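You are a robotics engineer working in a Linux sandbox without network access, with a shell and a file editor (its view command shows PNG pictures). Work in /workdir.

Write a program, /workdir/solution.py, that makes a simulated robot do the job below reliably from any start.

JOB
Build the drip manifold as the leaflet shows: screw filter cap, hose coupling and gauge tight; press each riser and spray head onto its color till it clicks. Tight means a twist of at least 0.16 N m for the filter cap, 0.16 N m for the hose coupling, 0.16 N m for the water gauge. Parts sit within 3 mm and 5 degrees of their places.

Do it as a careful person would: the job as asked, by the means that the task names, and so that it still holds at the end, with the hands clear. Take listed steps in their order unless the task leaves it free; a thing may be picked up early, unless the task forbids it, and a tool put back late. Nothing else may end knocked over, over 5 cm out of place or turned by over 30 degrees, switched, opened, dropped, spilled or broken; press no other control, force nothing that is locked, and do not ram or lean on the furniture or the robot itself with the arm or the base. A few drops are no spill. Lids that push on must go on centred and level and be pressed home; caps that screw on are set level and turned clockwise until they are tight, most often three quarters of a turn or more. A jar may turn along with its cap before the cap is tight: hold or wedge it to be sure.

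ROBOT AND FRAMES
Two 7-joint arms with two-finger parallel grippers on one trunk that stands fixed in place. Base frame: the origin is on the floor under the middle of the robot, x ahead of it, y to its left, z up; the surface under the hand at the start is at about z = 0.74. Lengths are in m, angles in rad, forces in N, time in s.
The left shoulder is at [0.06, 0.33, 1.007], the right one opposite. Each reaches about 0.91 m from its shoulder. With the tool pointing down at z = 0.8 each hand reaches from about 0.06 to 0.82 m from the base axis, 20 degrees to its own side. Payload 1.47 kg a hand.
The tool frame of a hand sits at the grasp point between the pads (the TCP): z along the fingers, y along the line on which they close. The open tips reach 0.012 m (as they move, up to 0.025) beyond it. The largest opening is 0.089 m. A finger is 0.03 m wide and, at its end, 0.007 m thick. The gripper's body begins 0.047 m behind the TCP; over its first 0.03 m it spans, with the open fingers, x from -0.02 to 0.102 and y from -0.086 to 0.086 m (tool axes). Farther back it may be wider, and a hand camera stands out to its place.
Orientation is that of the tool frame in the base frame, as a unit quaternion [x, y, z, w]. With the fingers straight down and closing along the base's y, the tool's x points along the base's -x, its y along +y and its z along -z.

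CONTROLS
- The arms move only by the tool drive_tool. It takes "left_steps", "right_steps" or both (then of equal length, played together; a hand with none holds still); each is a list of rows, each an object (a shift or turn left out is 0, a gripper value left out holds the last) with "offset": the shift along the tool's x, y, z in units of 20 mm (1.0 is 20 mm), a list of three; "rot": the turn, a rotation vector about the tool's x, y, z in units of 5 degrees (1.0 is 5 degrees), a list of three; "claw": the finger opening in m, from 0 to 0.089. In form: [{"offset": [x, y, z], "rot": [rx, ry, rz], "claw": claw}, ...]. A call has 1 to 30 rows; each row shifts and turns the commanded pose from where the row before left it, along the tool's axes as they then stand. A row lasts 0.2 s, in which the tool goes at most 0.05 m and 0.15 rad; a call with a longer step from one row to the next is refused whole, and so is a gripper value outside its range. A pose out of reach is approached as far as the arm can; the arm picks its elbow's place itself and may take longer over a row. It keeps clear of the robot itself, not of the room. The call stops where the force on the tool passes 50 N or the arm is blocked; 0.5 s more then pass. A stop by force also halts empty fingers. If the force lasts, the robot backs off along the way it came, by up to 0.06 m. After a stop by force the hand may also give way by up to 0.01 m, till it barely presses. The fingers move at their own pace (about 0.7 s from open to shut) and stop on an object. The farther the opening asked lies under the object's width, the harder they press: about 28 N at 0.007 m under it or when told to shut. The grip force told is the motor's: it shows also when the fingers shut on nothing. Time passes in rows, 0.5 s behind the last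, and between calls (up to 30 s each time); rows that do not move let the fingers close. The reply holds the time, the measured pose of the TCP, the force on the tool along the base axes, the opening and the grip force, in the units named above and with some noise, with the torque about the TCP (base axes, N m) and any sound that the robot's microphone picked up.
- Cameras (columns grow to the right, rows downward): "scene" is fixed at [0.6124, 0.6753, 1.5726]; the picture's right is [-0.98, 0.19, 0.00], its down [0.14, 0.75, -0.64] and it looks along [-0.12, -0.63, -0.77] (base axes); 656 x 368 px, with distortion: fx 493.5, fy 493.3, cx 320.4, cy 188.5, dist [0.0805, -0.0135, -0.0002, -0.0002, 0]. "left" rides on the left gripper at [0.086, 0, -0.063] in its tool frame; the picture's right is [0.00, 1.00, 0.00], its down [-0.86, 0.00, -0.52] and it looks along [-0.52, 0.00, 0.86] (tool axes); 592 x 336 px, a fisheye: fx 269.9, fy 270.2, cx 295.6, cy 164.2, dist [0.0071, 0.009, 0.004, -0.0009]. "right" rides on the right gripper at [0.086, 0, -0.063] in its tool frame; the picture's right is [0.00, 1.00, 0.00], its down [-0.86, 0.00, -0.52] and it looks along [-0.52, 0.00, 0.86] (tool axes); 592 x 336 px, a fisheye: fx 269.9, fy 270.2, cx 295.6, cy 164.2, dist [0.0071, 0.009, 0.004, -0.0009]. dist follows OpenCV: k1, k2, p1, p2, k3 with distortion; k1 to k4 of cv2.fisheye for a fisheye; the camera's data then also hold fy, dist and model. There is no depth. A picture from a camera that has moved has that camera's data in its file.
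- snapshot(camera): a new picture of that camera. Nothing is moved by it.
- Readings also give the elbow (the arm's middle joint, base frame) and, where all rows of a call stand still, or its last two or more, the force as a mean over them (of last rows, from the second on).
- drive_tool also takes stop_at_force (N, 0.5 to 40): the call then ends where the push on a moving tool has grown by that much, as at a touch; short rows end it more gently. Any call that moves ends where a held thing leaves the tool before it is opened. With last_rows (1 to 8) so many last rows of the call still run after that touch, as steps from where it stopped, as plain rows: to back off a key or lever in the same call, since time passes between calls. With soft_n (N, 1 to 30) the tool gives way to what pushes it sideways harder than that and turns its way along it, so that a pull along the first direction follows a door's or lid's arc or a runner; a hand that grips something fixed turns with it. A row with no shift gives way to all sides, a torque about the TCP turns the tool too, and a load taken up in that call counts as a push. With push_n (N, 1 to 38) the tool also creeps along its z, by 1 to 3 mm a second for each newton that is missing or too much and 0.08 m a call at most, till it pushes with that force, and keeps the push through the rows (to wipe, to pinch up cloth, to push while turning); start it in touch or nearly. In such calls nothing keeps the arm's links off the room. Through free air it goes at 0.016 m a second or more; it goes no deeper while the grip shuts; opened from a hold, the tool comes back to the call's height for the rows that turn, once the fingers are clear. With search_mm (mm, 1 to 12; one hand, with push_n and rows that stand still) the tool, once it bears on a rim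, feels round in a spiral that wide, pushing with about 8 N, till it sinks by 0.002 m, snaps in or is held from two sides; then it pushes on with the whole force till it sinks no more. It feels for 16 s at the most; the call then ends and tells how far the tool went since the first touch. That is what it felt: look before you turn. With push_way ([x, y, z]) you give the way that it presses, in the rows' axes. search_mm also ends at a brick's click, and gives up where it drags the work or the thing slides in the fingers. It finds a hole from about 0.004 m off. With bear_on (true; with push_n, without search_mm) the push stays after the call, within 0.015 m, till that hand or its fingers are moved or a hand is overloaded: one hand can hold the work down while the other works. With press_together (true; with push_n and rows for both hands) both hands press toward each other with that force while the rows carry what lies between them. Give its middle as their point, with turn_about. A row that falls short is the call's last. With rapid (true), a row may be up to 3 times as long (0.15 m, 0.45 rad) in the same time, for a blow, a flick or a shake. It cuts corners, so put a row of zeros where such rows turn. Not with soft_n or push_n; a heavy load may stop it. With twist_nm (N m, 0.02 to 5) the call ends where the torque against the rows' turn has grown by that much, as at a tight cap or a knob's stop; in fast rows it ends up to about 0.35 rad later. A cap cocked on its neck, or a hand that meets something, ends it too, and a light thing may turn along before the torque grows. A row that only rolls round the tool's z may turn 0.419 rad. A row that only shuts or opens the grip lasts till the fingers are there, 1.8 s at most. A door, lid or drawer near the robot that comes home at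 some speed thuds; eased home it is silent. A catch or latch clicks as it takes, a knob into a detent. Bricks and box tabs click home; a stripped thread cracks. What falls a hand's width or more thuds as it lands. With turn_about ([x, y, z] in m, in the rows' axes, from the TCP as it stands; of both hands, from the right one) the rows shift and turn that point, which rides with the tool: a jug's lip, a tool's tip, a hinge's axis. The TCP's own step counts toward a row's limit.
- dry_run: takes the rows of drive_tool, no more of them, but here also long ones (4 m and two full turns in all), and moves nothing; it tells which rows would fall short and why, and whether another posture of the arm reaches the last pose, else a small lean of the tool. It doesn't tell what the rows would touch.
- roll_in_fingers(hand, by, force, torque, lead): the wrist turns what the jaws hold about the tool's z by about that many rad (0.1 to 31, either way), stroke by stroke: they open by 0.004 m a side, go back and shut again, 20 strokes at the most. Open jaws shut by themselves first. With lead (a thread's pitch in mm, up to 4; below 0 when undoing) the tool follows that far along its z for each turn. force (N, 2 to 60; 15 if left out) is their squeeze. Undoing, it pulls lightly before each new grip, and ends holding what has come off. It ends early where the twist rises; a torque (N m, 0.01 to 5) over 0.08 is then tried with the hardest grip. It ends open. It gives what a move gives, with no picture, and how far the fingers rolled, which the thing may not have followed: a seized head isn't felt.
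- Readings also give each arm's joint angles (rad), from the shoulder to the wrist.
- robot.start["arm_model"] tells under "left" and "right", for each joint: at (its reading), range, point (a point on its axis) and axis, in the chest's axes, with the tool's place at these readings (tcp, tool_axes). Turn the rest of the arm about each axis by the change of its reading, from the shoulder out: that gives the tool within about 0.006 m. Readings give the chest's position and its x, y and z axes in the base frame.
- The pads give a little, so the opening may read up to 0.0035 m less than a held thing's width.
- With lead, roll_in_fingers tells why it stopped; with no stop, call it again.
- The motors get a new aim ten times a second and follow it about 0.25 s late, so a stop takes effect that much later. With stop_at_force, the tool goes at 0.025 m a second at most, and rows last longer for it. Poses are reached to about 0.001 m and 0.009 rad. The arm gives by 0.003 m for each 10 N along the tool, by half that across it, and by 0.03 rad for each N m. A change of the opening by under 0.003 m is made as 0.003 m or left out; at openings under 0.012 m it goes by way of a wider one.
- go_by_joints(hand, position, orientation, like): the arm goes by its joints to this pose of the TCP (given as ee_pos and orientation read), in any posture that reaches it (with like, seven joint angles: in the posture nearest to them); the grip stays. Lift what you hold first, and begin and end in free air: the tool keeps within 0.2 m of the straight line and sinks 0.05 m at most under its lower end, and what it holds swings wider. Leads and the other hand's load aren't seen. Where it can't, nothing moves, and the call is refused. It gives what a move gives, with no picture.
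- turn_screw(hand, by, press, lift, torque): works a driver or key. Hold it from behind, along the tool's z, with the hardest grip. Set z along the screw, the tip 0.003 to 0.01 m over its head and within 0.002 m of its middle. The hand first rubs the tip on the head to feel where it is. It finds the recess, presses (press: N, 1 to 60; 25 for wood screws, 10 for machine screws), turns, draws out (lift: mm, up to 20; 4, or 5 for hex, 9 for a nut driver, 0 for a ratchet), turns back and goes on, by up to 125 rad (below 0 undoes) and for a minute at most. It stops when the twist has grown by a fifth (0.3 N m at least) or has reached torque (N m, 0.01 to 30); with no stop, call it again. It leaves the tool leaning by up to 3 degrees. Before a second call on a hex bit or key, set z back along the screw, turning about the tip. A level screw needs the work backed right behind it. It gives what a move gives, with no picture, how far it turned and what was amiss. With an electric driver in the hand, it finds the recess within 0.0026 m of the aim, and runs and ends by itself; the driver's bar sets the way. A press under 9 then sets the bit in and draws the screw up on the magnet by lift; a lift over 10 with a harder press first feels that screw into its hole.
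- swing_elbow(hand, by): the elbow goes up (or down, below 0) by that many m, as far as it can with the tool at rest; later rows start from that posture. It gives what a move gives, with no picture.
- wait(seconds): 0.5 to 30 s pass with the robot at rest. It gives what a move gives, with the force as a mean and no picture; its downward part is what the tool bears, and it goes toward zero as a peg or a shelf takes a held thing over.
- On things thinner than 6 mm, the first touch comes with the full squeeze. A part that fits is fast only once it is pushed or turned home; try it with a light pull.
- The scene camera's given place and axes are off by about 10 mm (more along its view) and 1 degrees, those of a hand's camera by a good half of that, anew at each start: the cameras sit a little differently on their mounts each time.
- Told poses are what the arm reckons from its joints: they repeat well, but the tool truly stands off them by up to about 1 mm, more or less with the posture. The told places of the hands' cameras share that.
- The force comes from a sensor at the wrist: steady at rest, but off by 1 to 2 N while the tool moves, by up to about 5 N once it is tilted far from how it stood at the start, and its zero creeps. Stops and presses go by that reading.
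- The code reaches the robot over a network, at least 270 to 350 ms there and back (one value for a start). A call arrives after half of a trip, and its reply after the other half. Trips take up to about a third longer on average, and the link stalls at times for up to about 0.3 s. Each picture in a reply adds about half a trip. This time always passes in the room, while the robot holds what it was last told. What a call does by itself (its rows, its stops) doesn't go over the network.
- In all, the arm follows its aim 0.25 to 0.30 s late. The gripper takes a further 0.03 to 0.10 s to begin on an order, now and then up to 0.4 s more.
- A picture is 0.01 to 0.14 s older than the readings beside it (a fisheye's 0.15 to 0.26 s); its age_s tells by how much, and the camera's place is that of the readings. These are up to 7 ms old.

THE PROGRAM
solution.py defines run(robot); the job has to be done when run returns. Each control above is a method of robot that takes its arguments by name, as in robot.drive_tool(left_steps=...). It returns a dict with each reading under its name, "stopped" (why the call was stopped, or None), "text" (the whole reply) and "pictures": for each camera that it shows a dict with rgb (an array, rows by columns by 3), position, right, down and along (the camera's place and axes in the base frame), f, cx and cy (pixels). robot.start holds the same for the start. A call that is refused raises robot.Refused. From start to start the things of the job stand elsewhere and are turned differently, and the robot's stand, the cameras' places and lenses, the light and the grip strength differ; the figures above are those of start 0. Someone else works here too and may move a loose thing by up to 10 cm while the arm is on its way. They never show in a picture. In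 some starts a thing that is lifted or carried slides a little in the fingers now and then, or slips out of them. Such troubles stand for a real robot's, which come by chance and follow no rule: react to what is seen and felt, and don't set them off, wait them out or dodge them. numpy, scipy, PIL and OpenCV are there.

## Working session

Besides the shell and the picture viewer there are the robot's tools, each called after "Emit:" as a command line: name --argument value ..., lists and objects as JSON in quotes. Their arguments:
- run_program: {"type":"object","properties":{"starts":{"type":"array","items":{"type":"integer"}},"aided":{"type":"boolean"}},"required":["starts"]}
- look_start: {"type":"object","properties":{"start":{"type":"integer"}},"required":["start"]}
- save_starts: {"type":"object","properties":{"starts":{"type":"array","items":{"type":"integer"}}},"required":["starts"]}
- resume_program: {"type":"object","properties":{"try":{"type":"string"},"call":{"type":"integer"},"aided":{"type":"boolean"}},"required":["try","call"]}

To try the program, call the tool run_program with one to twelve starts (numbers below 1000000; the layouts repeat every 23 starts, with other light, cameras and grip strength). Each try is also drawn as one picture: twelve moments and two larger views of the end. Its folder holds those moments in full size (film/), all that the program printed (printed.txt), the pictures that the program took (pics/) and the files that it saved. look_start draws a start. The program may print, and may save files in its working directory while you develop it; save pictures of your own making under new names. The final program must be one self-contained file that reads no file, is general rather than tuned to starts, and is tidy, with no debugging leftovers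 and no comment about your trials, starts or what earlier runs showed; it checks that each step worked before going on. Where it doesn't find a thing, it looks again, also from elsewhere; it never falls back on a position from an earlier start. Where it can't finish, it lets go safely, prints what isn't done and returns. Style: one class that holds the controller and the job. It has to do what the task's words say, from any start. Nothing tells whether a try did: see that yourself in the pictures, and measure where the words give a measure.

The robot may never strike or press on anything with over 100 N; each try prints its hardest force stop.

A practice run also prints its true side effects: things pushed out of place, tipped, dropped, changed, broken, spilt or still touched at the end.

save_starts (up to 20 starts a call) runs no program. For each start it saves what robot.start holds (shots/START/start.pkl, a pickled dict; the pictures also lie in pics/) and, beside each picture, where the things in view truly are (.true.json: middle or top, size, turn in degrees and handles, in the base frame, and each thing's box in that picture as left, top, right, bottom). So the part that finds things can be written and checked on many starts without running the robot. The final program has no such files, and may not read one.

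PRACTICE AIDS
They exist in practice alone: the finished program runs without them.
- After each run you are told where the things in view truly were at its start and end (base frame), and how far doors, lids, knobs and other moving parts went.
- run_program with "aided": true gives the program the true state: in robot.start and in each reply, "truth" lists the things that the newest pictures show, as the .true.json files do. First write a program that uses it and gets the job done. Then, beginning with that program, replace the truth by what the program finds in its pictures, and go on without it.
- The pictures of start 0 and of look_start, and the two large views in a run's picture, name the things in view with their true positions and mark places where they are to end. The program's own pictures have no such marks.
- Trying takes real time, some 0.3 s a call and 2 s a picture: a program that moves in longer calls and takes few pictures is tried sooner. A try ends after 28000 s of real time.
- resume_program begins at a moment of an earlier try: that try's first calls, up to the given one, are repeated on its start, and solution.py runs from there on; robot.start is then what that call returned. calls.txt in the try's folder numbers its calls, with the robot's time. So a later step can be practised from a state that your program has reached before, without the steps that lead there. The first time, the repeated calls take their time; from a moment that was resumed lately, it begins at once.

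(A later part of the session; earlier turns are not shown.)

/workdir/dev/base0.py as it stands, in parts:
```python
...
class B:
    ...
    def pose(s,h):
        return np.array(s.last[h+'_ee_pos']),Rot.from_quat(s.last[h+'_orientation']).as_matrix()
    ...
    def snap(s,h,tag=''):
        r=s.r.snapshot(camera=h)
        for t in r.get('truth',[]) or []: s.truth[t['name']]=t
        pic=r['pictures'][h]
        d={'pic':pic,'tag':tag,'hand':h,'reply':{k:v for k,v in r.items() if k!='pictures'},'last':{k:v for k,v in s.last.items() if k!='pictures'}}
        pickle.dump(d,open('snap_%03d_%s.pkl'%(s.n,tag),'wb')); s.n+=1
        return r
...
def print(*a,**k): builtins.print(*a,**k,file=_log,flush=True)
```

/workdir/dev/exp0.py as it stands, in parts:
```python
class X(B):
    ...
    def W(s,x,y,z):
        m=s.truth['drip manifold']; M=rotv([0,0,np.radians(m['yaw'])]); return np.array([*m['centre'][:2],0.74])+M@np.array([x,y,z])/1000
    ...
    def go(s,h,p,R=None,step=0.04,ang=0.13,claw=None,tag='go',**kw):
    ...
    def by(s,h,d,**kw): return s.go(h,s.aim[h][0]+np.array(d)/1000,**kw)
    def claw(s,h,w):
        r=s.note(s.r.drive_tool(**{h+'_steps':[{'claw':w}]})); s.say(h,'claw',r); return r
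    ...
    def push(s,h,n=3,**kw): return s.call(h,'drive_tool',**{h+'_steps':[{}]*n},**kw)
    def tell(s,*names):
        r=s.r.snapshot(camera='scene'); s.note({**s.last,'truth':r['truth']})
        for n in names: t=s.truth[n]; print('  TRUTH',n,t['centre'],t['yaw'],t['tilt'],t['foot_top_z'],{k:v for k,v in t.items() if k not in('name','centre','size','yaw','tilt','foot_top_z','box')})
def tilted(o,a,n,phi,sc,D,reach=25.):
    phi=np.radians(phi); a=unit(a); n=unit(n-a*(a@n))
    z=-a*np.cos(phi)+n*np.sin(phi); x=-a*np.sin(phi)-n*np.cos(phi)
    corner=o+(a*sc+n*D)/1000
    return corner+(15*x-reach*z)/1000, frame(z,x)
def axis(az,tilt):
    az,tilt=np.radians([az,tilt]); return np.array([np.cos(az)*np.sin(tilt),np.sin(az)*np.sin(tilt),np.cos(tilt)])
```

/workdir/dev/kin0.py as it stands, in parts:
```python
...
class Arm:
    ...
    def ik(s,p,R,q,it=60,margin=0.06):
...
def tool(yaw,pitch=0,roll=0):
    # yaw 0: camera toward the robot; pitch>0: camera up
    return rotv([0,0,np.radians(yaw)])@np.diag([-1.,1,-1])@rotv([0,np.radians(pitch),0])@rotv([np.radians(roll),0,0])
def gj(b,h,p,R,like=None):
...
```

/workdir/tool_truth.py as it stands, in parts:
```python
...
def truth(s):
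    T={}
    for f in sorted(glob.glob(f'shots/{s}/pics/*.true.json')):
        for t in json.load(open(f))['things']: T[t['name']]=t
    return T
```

View /workdir/runs/010_start13/film.png

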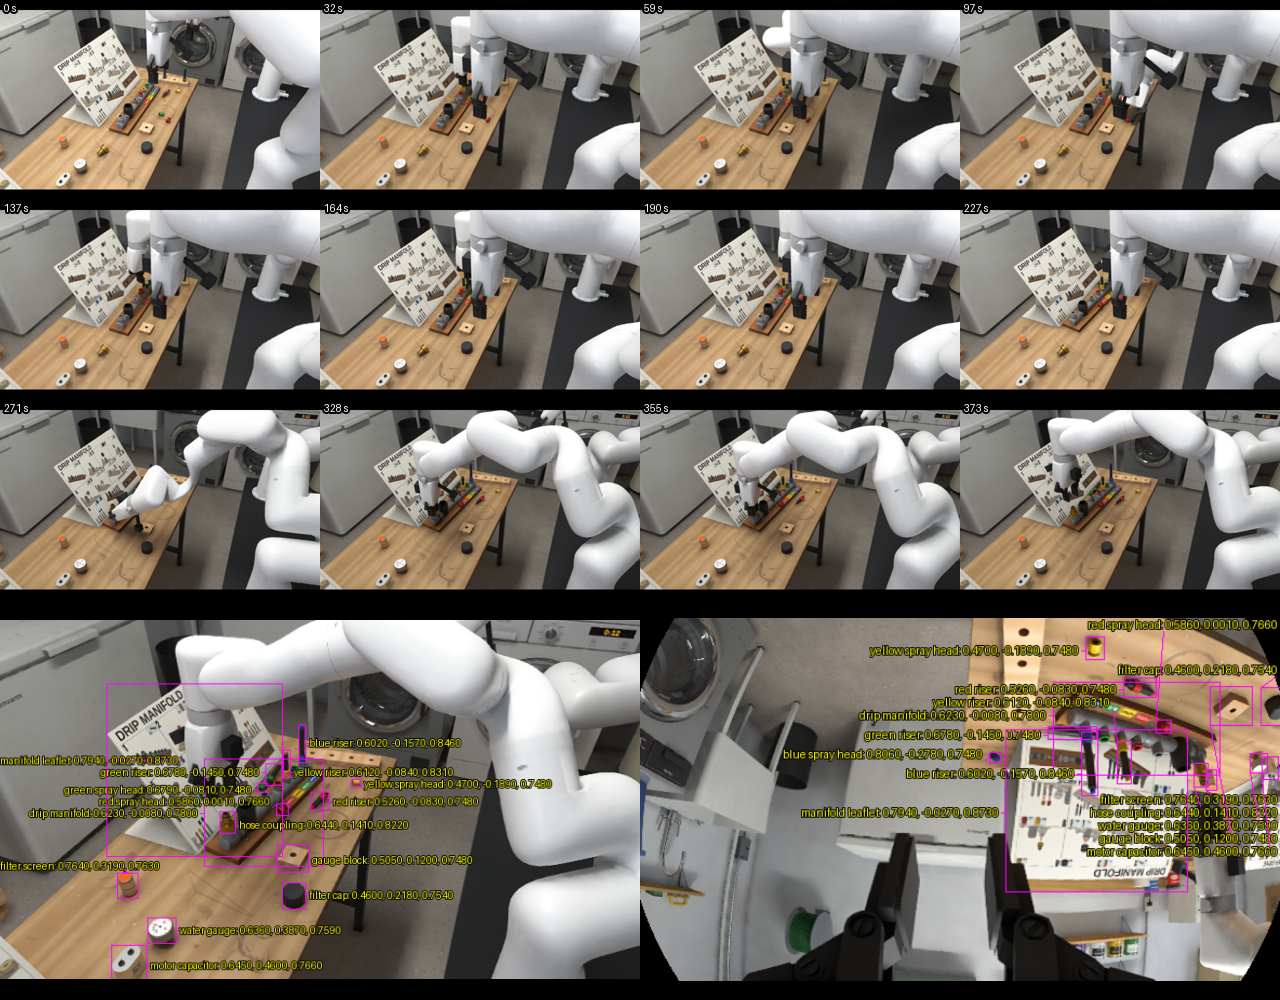

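```bash
cd /workdir; grep -A2 'claw right t \(36.0\|88.4\|128.4\)' runs/009*/log.txt | cut -c1-130; echo; grep -A5 't 196.1' runs/010*/log.txt | cut -c1-130;  echo; grep -A7 't 171.9' runs/010*/log.txt | cut -c1-130; sed -n '28,50p' runs/010*/calls.txt | tr '\n' ';'; echo;  sed -n '28,50p' runs/009*/calls.txt | tr '\n' ';'
```

```text
claw right t 36.0 [607.9 -76.  111.8] e [ 2.4 -0.7  8.9] [-0.1  0.1 -0.1] F [-0.7, 0.1, -0.2] T [-0.02, -0.1, 0.0] w 0.0297 0.0 j7
go right t 38.1 [605.2 -75.4 180.4] e [-0.3 -0.1 -2.5] [-0.  -0.  -0.1] F [-0.3, -0.2, -0.4] T [0.03, -0.04, 0.0] w 0.0297 0.1 j7 
  TRUTH yellow riser [0.605, -0.076, 0.831] -76.0 0 [0.79, 0.871] {}
--
claw right t 88.4 [581.8 -38.5  99.1] e [ 0.4 -0.6 11.2] [ 0.3 -1.1 -0.4] F [-0.2, 0.0, -0.6] T [-0.01, -0.08, 0.0] w 0.0297 0.1 j
go right t 90.0 [520.7 -38.7 147.4] e [-0.7 -0.8 -0.5] [-0.  -0.1  0.1] F [0.1, -0.4, 0.1] T [0.03, 0.02, 0.05] w 0.0297 0.0 j7 -1
  TRUTH red riser [0.605, -0.039, 0.823] 164.0 0 [0.79, 0.856] {}
--
claw right t 128.4 [583.4 -38.5 126.2] e [ 0.1  0.3 12.5] [-0.2 -1.5 -0.3] F [-0.3, 0.0, -0.5] T [0.0, -0.09, 0.0] w 0.03 0.0 j7 -
go right t 130.1 [523.1 -38.6 173.3] e [-0.2  0.2 -0.4] [-0.3 -0.   0. ] F [-0.3, -0.1, -0.5] T [0.01, -0.08, 0.02] w 0.03 0.0 j7 
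  TRUTH red spray head [0.605, -0.039, 0.862] -180.0 1 [0.851, 0.873] {}

drive_tool right t 196.1 [ 603.9 -149.6  136.8] e [-1.  -0.6 -1.1] [ 0.3 -1.1  0. ] F [-0.9, -0.1, 32.8] T [-0.07, 0.12, -0.02] w 
  TRUTH blue riser [0.604, -0.15, 0.846] -80.0 0 [0.79, 0.901] {}
  TRUTH drip manifold [0.605, 0.001, 0.78] -90.0 0 [0.74, 0.82] {}
claw right t 199.3 [ 603.6 -149.6  136.7] e [-0.3  0.  -0.1] [-0.1  0.1 -0.1] F [-0.2, 0.0, -0.4] T [0.0, -0.04, 0.0] w 0.0297 0.0
go right t 200.9 [ 598.5 -152.3  201.9] e [ -5.4  -2.7 -24.9] [-0.2  1.7 -0.1] F [0.0, 0.0, -0.5] T [-0.01, -0.01, 0.0] w 0.0297 0
  TRUTH blue riser [0.604, -0.15, 0.846] -80.0 0 [0.79, 0.901] {}

drive_tool right t 171.9 [ 599.1 -124.8  108. ] e [ -1.   -5.3 -12. ] [-0.1  0.  -0.2] F [-1.0, -0.5, 1.2] T [-0.02, 0.04, 0.0] w 
  TRUTH green riser [0.604, -0.128, 0.838] -71.0 3 [0.79, 0.887] {}
  TRUTH drip manifold [0.605, 0.001, 0.78] -90.0 0 [0.74, 0.82] {}
claw right t 174.5 [ 600.  -124.2  107.1] e [ 0.9  0.6 -0.9] [-0.  -0.1 -0.1] F [-0.2, 0.4, -0.2] T [-0.06, -0.04, 0.0] w 0.0297 0
go right t 175.8 [ 599.1 -124.4  187.2] e [ 0.   0.4 -0.8] [ 0.1 -0.1 -0.1] F [0.0, 0.1, -1.4] T [-0.02, 0.0, 0.0] w 0.0297 0.0 j7
  TRUTH green riser [0.608, -0.135, 0.837] -77.0 9 [0.787, 0.886] {}
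go right t 178.0 [ 564.4 -270.4  219.2] e [-0.6  0.6 -0.8] [ 0.1  0.1 -0.1] F [-0.6, 0.2, -0.8] T [-0.02, -0.09, 0.0] w 0.0297 0.0
go right t 180.3 [ 565.7 -270.5   93.9] e [ 0.7  0.5 -1.1] [ 0.1  0.2 -0.3] F [-0.3, -0.2, 0.1] T [0.03, -0.04, 0.0] w 0.0297 0.0 
28 38.1 s drive_tool;29 38.5 s snapshot;30 40.7 s drive_tool;31 48.0 s go_by_joints;32 49.1 s drive_tool;33 50.5 s drive_tool;34 50.9 s snapshot;35 53.4 s drive_tool;36 54.7 s drive_tool;37 57.4 s drive_tool;38 57.8 s snapshot;39 58.6 s snapshot;40 59.2 s go_by_joints;41 60.5 s drive_tool;42 61.6 s drive_tool;43 62.0 s snapshot;44 62.6 s snapshot;45 65.5 s drive_tool;46 65.9 s snapshot;47 67.2 s drive_tool;48 68.3 s drive_tool;49 69.5 s drive_tool;50 70.6 s drive_tool;
28 38.1 s drive_tool;29 38.5 s snapshot;30 40.7 s drive_tool;31 48.0 s go_by_joints;32 49.1 s drive_tool;33 50.5 s drive_tool;34 50.9 s snapshot;35 53.4 s drive_tool;36 54.7 s drive_tool;37 57.4 s drive_tool;38 57.8 s snapshot;39 58.6 s snapshot;40 65.4 s go_by_joints;41 66.7 s drive_tool;42 68.2 s drive_tool;43 68.5 s snapshot;44 69.2 s snapshot;45 71.2 s drive_tool;46 71.6 s snapshot;47 72.9 s drive_tool;48 74.0 s drive_tool;49 75.2 s drive_tool;50 76.3 s drive_tool;
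```

```bash
cd /workdir
cat >> dev/exp0.py <<'E'
def solve(b,arm,h,p,R):
    rng=np.random.default_rng(0); q0=np.array(b.last[h+'_joint angles'])
    seeds=np.tile([0.5,0.2,0,1.6,0,1.2,0],(40,1))+rng.normal(size=(40,7))*[.4,.3,.3,.3,1.,.5,2]; seeds[0]=q0
    q,e=arm.ik(p,R,seeds); ok=e<1e-4
    c=np.abs(q-q0).max(1)+((q[:,:6]-[0.5,0.2,0,1.6,0,1.2])**2*[1,.3,1,.2,.3,.3]).sum(1)+3*np.maximum(0,np.abs(q[:,6])-2.6)+100*~ok
    return q[c.argmin()]
E
cat dev/base0.py dev/kin0.py dev/exp0.py > solution.py; cat >> solution.py <<'E'
def run(robot):
    b=X(robot); W=b.W; h='right'; Z=np.array([0,0,1e-3]); UP=np.array([0,0,1.]); A=Arm(robot.start,h)
    def C(n): return np.array([*b.truth[n]['centre'][:2],0.74])
    def jump(p,R,like=None):
        t=b.last['time']; q0=np.array(b.last[h+'_joint angles']); q=solve(b,A,h,p,R) if like is None else like
        if gj(b,h,p,R,q): b.aim[h]=(np.array(p),R); print('   dq',np.round(np.abs(q-q0).max(),2),'dt',round(b.last['time']-t,1))
    def way(): return (b.aim[h][1].T@-UP).tolist()
    b.by('left',[-100,200,50])
    print(robot.dry_run(right_steps=[{'offset':[0,0,1]},{'offset':[-40,0,0]}])['text'])
    for name,x,dx,dy,g,kw in (('yellow riser',77,2,1.5,50,{}),('green riser',114,-1,-3,60,{'soft_n':1}),('blue riser',151,1,0,70,{})):
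        c=C(name); R=tool(-30,0)
        jump(c+Z*230,R); b.claw(h,0.03); b.go(h,c+Z*(25+g),step=0.03); b.claw(h,0.0); b.by(h,[0,0,130],step=0.03)
        jump(W(x,0,230),R); b.go(h,W(x+dx,dy,62+18+g+4)); b.tell(name)
        b.push(h,3,push_n=32,search_mm=5,**kw); b.tell(name,'drip manifold'); b.claw(h,0.03); b.by(h,[0,0,90]); b.tell(name)
    for col,az,dx,dy,L,kw in (('green',5,1.5,1.5,96,{}),('yellow',15,-2,0,81,{'soft_n':1})):
        name=col+' spray head'
        a=axis(az,90); o=np.array(b.truth[name]['centre'])-a*0.0105; o[2]=0.7485
        p,R=tilted(o,a,-UP,45,8,6.5)
        jump(p+Z*200,R); b.claw(h,0.034); b.go(h,p+Z*30); b.snap(h,'h'); b.go(h,p,step=0.005,stop_at_force=4); b.claw(h,0); b.go(h,p+Z*200,step=0.03); b.tell(name)
        t=b.truth[col+' riser']; top=np.array([*t['centre'][:2],0.74+0.05+L/1000])
        p,R=tilted(top+Z*4+[dx/1000,dy/1000,0],UP,np.array([1.,0,0]),45,8,6.5)
        jump(p+Z*70,R); b.go(h,p); b.snap(h,'h'); b.tell(name,col+' riser')
        b.push(h,3,push_n=32,search_mm=5,push_way=way(),**kw); b.tell(name,'drip manifold'); b.snap(h,'h'); b.claw(h,0.03); b.by(h,[-40,0,60]); b.tell(name); b.snap(h,'h')
        c=C(name); jump(c+Z*240,tool(-30,0)); b.claw(h,0); b.go(h,c+Z*(50+L+20+25+4))
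        b.push(h,10,push_n=35,soft_n=1); b.tell(name); 
        p,R=b.pose(h); q,e=A.ik(p+Z*40,R,b.last[h+'_joint angles']); jump(p+Z*40,R,q[0]); b.by(h,[0,0,20]); b.tell(name,'drip manifold')
E
```

```text
(no output)
```

Emit:
run_program --starts '[13]' --aided true

```text
start 13: the program ran to its end; ended at 195 s after 95 calls; force stops 0; side effects: none; picture: runs/011_start13/film.png
truly, at the start (base frame, m): drip manifold middle [0.605, 0.001, 0.78], turned -90.0 degrees; filter screen middle [0.764, 0.319, 0.763], turned -133.0 degrees; filter cap middle [0.46, 0.218, 0.754], turned 80.0 degrees; hose coupling middle [0.612, 0.294, 0.753], turned 72.0 degrees; water gauge middle [0.637, 0.386, 0.759], turned 133.0 degrees; red riser middle [0.517, -0.145, 0.748], turned 145.0 degrees; red spray head middle [0.439, 0.036, 0.748], turned -99.0 degrees; yellow riser middle [0.623, -0.26, 0.787], turned -85.0 degrees; yellow spray head middle [0.47, -0.189, 0.748], turned 15.0 degrees; green riser middle [0.462, -0.275, 0.795], turned -85.0 degrees; green spray head middle [0.482, 0.01, 0.748], turned 5.0 degrees; blue riser middle [0.569, -0.265, 0.802], turned -85.0 degrees; blue spray head middle [0.806, -0.278, 0.748], turned -143.0 degrees; gauge block middle [0.505, 0.12, 0.748], turned -90.0 degrees; riser block middle [0.542, -0.268, 0.749], turned -85.0 degrees; manifold leaflet middle [0.794, -0.027, 0.873], turned -90.0 degrees
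truly, at the end (base frame, m): drip manifold middle [0.61, -0.016, 0.78], turned -89.0 degrees; filter screen middle [0.764, 0.319, 0.763], turned -133.0 degrees; filter cap middle [0.46, 0.218, 0.754], turned 80.0 degrees; hose coupling middle [0.612, 0.294, 0.753], turned 72.0 degrees; water gauge middle [0.637, 0.386, 0.759], turned 133.0 degrees; red riser middle [0.5, -0.14, 0.748], turned 162.0 degrees; red spray head middle [0.439, 0.036, 0.748], turned -99.0 degrees; yellow riser middle [0.611, -0.093, 0.831], turned -78.0 degrees; yellow spray head middle [0.47, -0.189, 0.748], turned 15.0 degrees; green riser middle [0.611, -0.13, 0.839], turned -65.0 degrees; green spray head middle [0.524, -0.144, 0.748], turned 79.0 degrees; blue riser middle [0.612, -0.167, 0.846], turned -82.0 degrees; blue spray head middle [0.806, -0.278, 0.748], turned -143.0 degrees; riser block middle [0.541, -0.268, 0.749], turned -84.0 degrees; gauge block middle [0.505, 0.12, 0.748], turned -90.0 degrees; manifold leaflet middle [0.794, -0.027, 0.873], turned -90.0 degrees
```

```bash
cd /workdir; cat runs/011*/log.txt | grep -v '^go.*[0-9] $' | grep -v '^claw' | sed 's/the commanded pose .*//; s/ right t / /; s/^gj right.*\] t /gj /; s/ T \[[^]]*\]//' | cut -c1-300
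```

```text
right hand would fall short: row 2 (row 2: the arm is stretched; short by 0.512 m and 0.0 rad; no clear posture reaches the last pose from here)
gj 5.5 [0.346, 0.339, -0.264, 1.609, 0.093, 1.21, -2.557] [ 0.38  0.34 -0.31  1.61  0.11  1.21 -2.57] None
   dq 0.76 dt 2.8
gj 14.2 [0.527, 0.456, -0.119, 1.426, 0.054, 1.264, -2.215] [ 0.55  0.46 -0.15  1.43  0.07  1.26 -2.22] None
   dq 0.33 dt 1.5
  TRUTH yellow riser [0.606, -0.077, 0.846] -74.0 0 [0.805, 0.887] {}
drive_tool 35.0 [604.3 -85.1 119. ] e [ -2.2  -7.1 -15. ] [ 0.7 -1.3  0.1] F [5.8, 3.9, 6.1] w 0.0123 27.7 j7 -2.22 ['the right tool went since the first touch: [-0.0025, -0.008, -0.0004]']
  TRUTH yellow riser [0.604, -0.084, 0.832] -74.0 2 [0.791, 0.873] {}
  TRUTH drip manifold [0.605, -0.006, 0.78] -90.0 0 [0.74, 0.82] {}
  TRUTH yellow riser [0.604, -0.083, 0.832] -75.0 0 [0.791, 0.872] {}
gj 42.0 [0.293, -0.22, -0.148, 2.264, -0.033, 1.094, -2.452] [ 0.3  -0.22 -0.16  2.26 -0.04  1.1  -2.45] None
   dq 0.73 dt 2.7
gj 51.0 [0.386, 0.382, -0.024, 1.529, 0.009, 1.229, -2.255] [ 0.4   0.39 -0.04  1.53  0.02  1.23 -2.26] None
   dq 0.76 dt 2.7
  TRUTH green riser [0.603, -0.119, 0.855] -84.0 0 [0.807, 0.903] {}
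drive_tool 71.7 [ 598.9 -130.2  128. ] e [ -3.1 -11.2 -16. ] [ 0.6 -1.2 -0.5] F [5.8, 3.6, 5.6] w 0.0123 28.1 j7 -2.255 ['the right tool went since the first touch: [-0.0042, -0.0114, -0.0008]']
  TRUTH green riser [0.6, -0.13, 0.839] -77.0 2 [0.791, 0.888] {}
  TRUTH drip manifold [0.603, -0.015, 0.78] -91.0 0 [0.74, 0.82] {}
  TRUTH green riser [0.601, -0.129, 0.839] -78.0 0 [0.791, 0.887] {}
gj 78.5 [0.264, 0.143, -0.145, 1.862, 0.024, 1.14, -2.505] [ 0.28  0.14 -0.17  1.86  0.03  1.14 -2.51] None
   dq 0.26 dt 2.1
gj 86.4 [0.414, 0.325, -0.141, 1.62, 0.049, 1.203, -2.358] [ 0.39  0.32 -0.11  1.63  0.04  1.2  -2.35] None
   dq 0.25 dt 1.5
  TRUTH blue riser [0.6, -0.167, 0.862] -84.0 0 [0.806, 0.917] {}
drive_tool 92.3 [ 599.9 -165.6  137.2] e [ -0.4   1.4 -16.8] [0.1 0.3 0.1] F [-2.1, 0.4, 1.4] w 0.0129 28.0 j7 -2.363 ['the right tool went since the first touch: [-0.001, 0.001, -0.0103]', 'heard: snap', 'stopped in row 3 (right hand): it sank and bears again, or is held from two sides; 
  TRUTH blue riser [0.6, -0.166, 0.846] -84.0 0 [0.79, 0.901] {}
  TRUTH drip manifold [0.603, -0.015, 0.78] -91.0 0 [0.74, 0.82] {}
  TRUTH blue riser [0.6, -0.166, 0.846] -84.0 0 [0.79, 0.901] {}
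REFUSED it found no way there; nothing moved
  TRUTH green spray head [0.479, 0.015, 0.948] 50.0 100 [0.934, 0.961] {}
gj 110.1 [0.517, -0.017, -0.152, 2.288, -1.147, 0.281, -1.745] [ 0.43 -0.02 -0.07  2.29 -1.14  0.28 -1.75] None
   dq 1.14 dt 3.1
  TRUTH green spray head [0.589, -0.128, 0.881] 135.0 53 [0.865, 0.897] {}
  TRUTH green riser [0.603, -0.129, 0.84] -67.0 4 [0.791, 0.888] {}
drive_tool 122.3 [ 571.2 -127.7   84.7] e [ -8.5  -0.2 -80.4] [ 0.4 -1.2  0. ] F [-0.7, -0.8, -0.3] w 0.0168 27.6 j7 -0.731 ['the right tool went since the first touch: [-0.0094, -0.0007, -0.0785]']
  TRUTH green spray head [0.581, -0.128, 0.802] 140.0 33 [0.786, 0.817] {}
  TRUTH drip manifold [0.604, -0.015, 0.78] -91.0 0 [0.74, 0.82] {}
  TRUTH green spray head [0.524, -0.144, 0.748] 79.0 90 [0.738, 0.759] {}
gj 131.1 [0.407, 0.089, -0.026, 1.899, 0.003, 1.152, -2.239] [ 0.42  0.09 -0.04  1.89  0.    1.16 -2.24] None
   dq 1.8 dt 4.9
drive_tool 136.7 [ 524.2 -144.   134.2] e [  0.2   0.  -60.8] [ 0.1 -0.  -0. ] F [-0.4, 0.2, 0.0] w 0.0 22.5 j7 -2.239 
  TRUTH green spray head [0.524, -0.144, 0.748] 79.0 90 [0.738, 0.759] {}
gj 138.6 [0.391, 0.154, -0.01, 2.014, 0.002, 0.97, -2.238] [ 0.39  0.15 -0.01  2.01  0.    0.97 -2.24] None
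   dq 0.11 dt 1.9
  TRUTH green spray head [0.524, -0.144, 0.748] 79.0 90 [0.738, 0.759] {}
  TRUTH drip manifold [0.604, -0.015, 0.78] -91.0 0 [0.74, 0.82] {}
gj 142.5 [0.108, 0.616, 0.295, 1.255, -0.061, 2.075, -2.99] [ 0.12  0.61  0.28  1.26 -0.06  2.07 -2.99] None
   dq 1.05 dt 2.8
go 148.2 [ 478.3 -184.2   63. ] e [ 3.9  3.6 32.7] [ 0.3 -5.3  0.9] F [-1.7, 0.2, -0.6] w 0.0339 0.1 j7 -2.971 ["stopped in row 2 (right hand): the force on the tool changed by as much as was asked; 
  TRUTH yellow spray head [0.47, -0.189, 0.748] 15.0 90 [0.74, 0.757] {}
gj 155.4 [0.332, 0.059, 0.115, 2.224, -1.203, 0.344, -1.635] [ 0.44  0.06 -0.    2.23 -1.2   0.33 -1.63] None
   dq 1.65 dt 3.6
  TRUTH yellow spray head [0.47, -0.189, 0.748] 15.0 90 [0.74, 0.757] {}
  TRUTH yellow riser [0.604, -0.092, 0.832] -76.0 0 [0.791, 0.872] {}
drive_tool 176.1 [571.8 -96.2  68.9] e [ -8.4  -4.2 -81.2] [-0.2 -8.2 -1.2] F [-0.5, 0.1, -0.7] w 0.0 22.6 j7 -0.586 ['the right tool went since the first touch: [-0.0086, -0.0046, -0.0714]', 'heard: snap']
  TRUTH yellow spray head [0.47, -0.189, 0.748] 15.0 90 [0.74, 0.757] {}
  TRUTH drip manifold [0.61, -0.016, 0.78] -89.0 0 [0.74, 0.82] {}
  TRUTH yellow spray head [0.47, -0.189, 0.748] 15.0 90 [0.74, 0.757] {}
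gj 185.1 [0.41, -0.129, -0.077, 2.147, -0.01, 1.122, -2.279] [ 0.46 -0.13 -0.12  2.14 -0.02  1.13 -2.27] None
   dq 1.96 dt 4.7
drive_tool 190.8 [ 469.9 -189.2  119.3] e [ -0.1  -0.2 -60.7] [-0.  -0.1 -0. ] F [-0.4, 0.2, -0.3] w 0.0 22.7 j7 -2.29 
  TRUTH yellow spray head [0.47, -0.189, 0.748] 15.0 90 [0.74, 0.757] {}
gj 192.7 [0.401, -0.035, -0.07, 2.29, -0.005, 0.885, -2.285] [ 0.4  -0.04 -0.07  2.29 -0.    0.89 -2.28] None
   dq 0.12 dt 1.9
  TRUTH yellow spray head [0.47, -0.189, 0.748] 15.0 90 [0.74, 0.757] {}
  TRUTH drip manifold [0.61, -0.016, 0.78] -89.0 0 [0.74, 0.82] {}
```

```bash
cd /workdir; ls; ls dev runs; cat dev/base0.py dev/kin0.py dev/exp0.py
```

```text
dev
pics
py
runs
shots
solution.py
start0
tool_mont.py
tool_truth.py
v
dev:
base0.py
cam0.py
exp0.py
kin0.py
util.py

runs:
003_start7
004_start13
005_start13
006_start13
007_start13
008_start13
009_start13
010_start13
011_start13
import numpy as np, cv2, pickle, json
from scipy.spatial.transform import Rotation as Rot

def unit(v):
    v=np.asarray(v,float); return v/np.linalg.norm(v)
def frame(z,x):
    z=unit(z); x=unit(np.asarray(x,float)-z*np.dot(x,z)); return np.column_stack([x,np.cross(z,x),z])
def rotv(v): return Rot.from_rotvec(v).as_matrix()
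def logr(R): return Rot.from_matrix(R).as_rotvec()
CAM=np.array([0.086,0,-0.063]); ALONG=unit([-0.516,0,0.857])
class B:
    def __init__(s,robot):
        s.r=robot; s.last=robot.start; s.n=0; s.log=[]
        s.truth={t['name']:t for t in robot.start.get('truth',[])}
    def note(s,r):
        s.last=r
        for t in r.get('truth',[]) or []: s.truth[t['name']]=t
        return r
    def pose(s,h):
        return np.array(s.last[h+'_ee_pos']),Rot.from_quat(s.last[h+'_orientation']).as_matrix()
    def rows(s,p0,R0,p1,R1,step=0.04,ang=0.13,claw=None):
        w=logr(R0.T@R1); n=max(1,int(np.ceil(max(np.linalg.norm(p1-p0)/step,np.linalg.norm(w)/ang))))
        out=[]
        for k in range(n):
            Rk=R0@rotv(w*k/n)
            row={'offset':(Rk.T@(p1-p0)/n/0.02).tolist(),'rot':(w/n/np.radians(5)).tolist()}
            if claw is not None: row['claw']=claw
            out.append(row)
        return out
    def move(s,h,p,R=None,step=0.04,ang=0.13,claw=None,**kw):
        p0,R0=s.pose(h); R=R0 if R is None else R; p=np.array(p,float)
        rows=s.rows(p0,R0,p,R,step,ang,claw)
        for i in range(0,len(rows),30):
            r=s.note(s.r.drive_tool(**{h+'_steps':rows[i:i+30]},**kw))
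            if r['stopped']: print('STOP',r['stopped']); break
        p1,R1=s.pose(h)
        print('move',h,np.round(p,4),'err mm',np.round((p1-p)*1000,1),np.round(np.degrees(logr(R1@R.T)),2),'t',r['time'],'F',r[h+'_wrist_force'],'w',r[h+'_width'],list(r['pictures']))
        return r
    def snap(s,h,tag=''):
        r=s.r.snapshot(camera=h)
        for t in r.get('truth',[]) or []: s.truth[t['name']]=t
        pic=r['pictures'][h]
        d={'pic':pic,'tag':tag,'hand':h,'reply':{k:v for k,v in r.items() if k!='pictures'},'last':{k:v for k,v in s.last.items() if k!='pictures'}}
        pickle.dump(d,open('snap_%03d_%s.pkl'%(s.n,tag),'wb')); s.n+=1
        return r
    def look(s,h,target,dist,along,xdir):
        along=unit(along)
        side=unit(np.cross(along,xdir))
        C=np.column_stack([np.cross(side,along),side,along])
        Ct=np.column_stack([np.cross([0,1,0],ALONG),[0,1,0],ALONG])
        R=C@Ct.T
        return np.array(target)-along*dist-R@CAM,R
import builtins
_log=open('log.txt','w')
def print(*a,**k): builtins.print(*a,**k,file=_log,flush=True)
def rodr(a,t):
    K=np.array([[0,-a[2],a[1]],[a[2],0,-a[0]],[-a[1],a[0],0]])
    return np.eye(3)+np.sin(t)[:,None,None]*K+(1-np.cos(t))[:,None,None]*(K@K)
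class Arm:
    def __init__(s,start,h):
        m=start['arm_model'][h]; C=np.array(start['chest axes']).T; o=np.array(start['chest position'])
        s.at=np.array(m['at']); s.lo,s.hi=np.array(m['range']).T
        s.pt=np.array(m['point'])@C.T+o; s.ax=np.array([unit(a) for a in m['axis']])@C.T
        s.tcp=C@m['tcp']+o; s.R=Rot.from_matrix(C@np.array(m['tool_axes']).T).as_matrix()
    def fk(s,q):
        q=np.atleast_2d(q); n=len(q); R=np.tile(np.eye(3),(n,1,1)); t=np.zeros((n,3)); P=np.zeros((n,7,3)); A=np.zeros((n,7,3))
        for j in range(7):
            P[:,j]=R@s.pt[j]+t; A[:,j]=R@s.ax[j]
            R=R@rodr(s.ax[j],q[:,j]-s.at[j]); t=P[:,j]-R@s.pt[j]
        return R@s.tcp+t,R@s.R,P,A
    def ik(s,p,R,q,it=60,margin=0.06):
        q=np.array(np.atleast_2d(q),float)
        for k in range(it):
            pc,Rc,P,A=s.fk(q)
            e=np.hstack([p-pc,0.25*Rot.from_matrix(R@Rc.transpose(0,2,1)).as_rotvec()])
            J=np.concatenate([np.cross(A,pc[:,None]-P),0.25*A],2)
            d=(J@np.linalg.solve(J.transpose(0,2,1)@J+4e-4*np.eye(6),e[...,None]))[...,0]
            d*=np.minimum(1,0.4/(np.abs(d).max(1,keepdims=True)+1e-9))
            q=np.clip(q+d,s.lo+margin,s.hi-margin)
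        return q,np.linalg.norm(e,axis=1)
def tool(yaw,pitch=0,roll=0):
    # yaw 0: camera toward the robot; pitch>0: camera up
    return rotv([0,0,np.radians(yaw)])@np.diag([-1.,1,-1])@rotv([0,np.radians(pitch),0])@rotv([np.radians(roll),0,0])
def gj(b,h,p,R,like=None):
    kw={} if like is None else {'like':[float(x) for x in like]}
    try: r=b.note(b.r.go_by_joints(hand=h,position=[float(x) for x in p],orientation=Rot.from_matrix(R).as_quat().tolist(),**kw))
    except b.r.Refused as e:
        print('REFUSED',e); return None
    p1,R1=b.pose(h)
    print('gj',h,np.round(p,3),'err',np.round((p1-p)*1000,1),np.round(np.degrees(logr(R1@R.T)),2),'t',r['time'],r[h+'_joint angles'],None if like is None else np.round(like,2),r['stopped'])
    return r
class X(B):
    def __init__(s,robot):
        B.__init__(s,robot); s.aim={h:s.pose(h) for h in ('left','right')}
        m=s.truth.get('drip manifold')
    def W(s,x,y,z):
        m=s.truth['drip manifold']; M=rotv([0,0,np.radians(m['yaw'])]); return np.array([*m['centre'][:2],0.74])+M@np.array([x,y,z])/1000
    def say(s,h,tag,r):
        p,R=s.pose(h); q,Q=s.aim[h]
        extra=[l for l in r['text'].split('\n') if not l.startswith(('left','right','chest','time'))]
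        print(tag,h,'t',r['time'],np.round((p-[0,0,.74])*1000,1),'e',np.round((p-q)*1000,1),np.round(np.degrees(logr(R@Q.T)),1),'F',r[h+'_wrist_force'],'T',r[h+'_torque'],'w',r[h+'_width'],r[h+'_grasp_force'],'j7',r[h+'_joint angles'][6],extra or '')
    def go(s,h,p,R=None,step=0.04,ang=0.13,claw=None,tag='go',**kw):
        p0,R0=s.aim[h]; R=R0 if R is None else R; p=np.array(p,float)
        rows=s.rows(p0,R0,p,R,step,ang,claw); s.aim[h]=(p,R)
        for i in range(0,len(rows),30):
            r=s.note(s.r.drive_tool(**{h+'_steps':rows[i:i+30]},**kw))
            if r['stopped']: break
        s.say(h,tag,r)
        if r['stopped'] or 'push_n' in kw: s.aim[h]=s.pose(h)
        return r
    def by(s,h,d,**kw): return s.go(h,s.aim[h][0]+np.array(d)/1000,**kw)
    def claw(s,h,w):
        r=s.note(s.r.drive_tool(**{h+'_steps':[{'claw':w}]})); s.say(h,'claw',r); return r
    def call(s,h,name,**kw):
        try: r=s.note(getattr(s.r,name)(**kw))
        except s.r.Refused as e: print('REFUSED',e); return
        s.say(h,name,r); s.aim[h]=s.pose(h); return r
    def push(s,h,n=3,**kw): return s.call(h,'drive_tool',**{h+'_steps':[{}]*n},**kw)
    def tell(s,*names):
        r=s.r.snapshot(camera='scene'); s.note({**s.last,'truth':r['truth']})
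        for n in names: t=s.truth[n]; print('  TRUTH',n,t['centre'],t['yaw'],t['tilt'],t['foot_top_z'],{k:v for k,v in t.items() if k not in('name','centre','size','yaw','tilt','foot_top_z','box')})
def tilted(o,a,n,phi,sc,D,reach=25.):
    phi=np.radians(phi); a=unit(a); n=unit(n-a*(a@n))
    z=-a*np.cos(phi)+n*np.sin(phi); x=-a*np.sin(phi)-n*np.cos(phi)
    corner=o+(a*sc+n*D)/1000
    return corner+(15*x-reach*z)/1000, frame(z,x)
def axis(az,tilt):
    az,tilt=np.radians([az,tilt]); return np.array([np.cos(az)*np.sin(tilt),np.sin(az)*np.sin(tilt),np.cos(tilt)])
def solve(b,arm,h,p,R):
    rng=np.random.default_rng(0); q0=np.array(b.last[h+'_joint angles'])
    seeds=np.tile([0.5,0.2,0,1.6,0,1.2,0],(40,1))+rng.normal(size=(40,7))*[.4,.3,.3,.3,1.,.5,2]; seeds[0]=q0
    q,e=arm.ik(p,R,seeds); ok=e<1e-4
    c=np.abs(q-q0).max(1)+((q[:,:6]-[0.5,0.2,0,1.6,0,1.2])**2*[1,.3,1,.2,.3,.3]).sum(1)+3*np.maximum(0,np.abs(q[:,6])-2.6)+100*~ok
    return q[c.argmin()]
```

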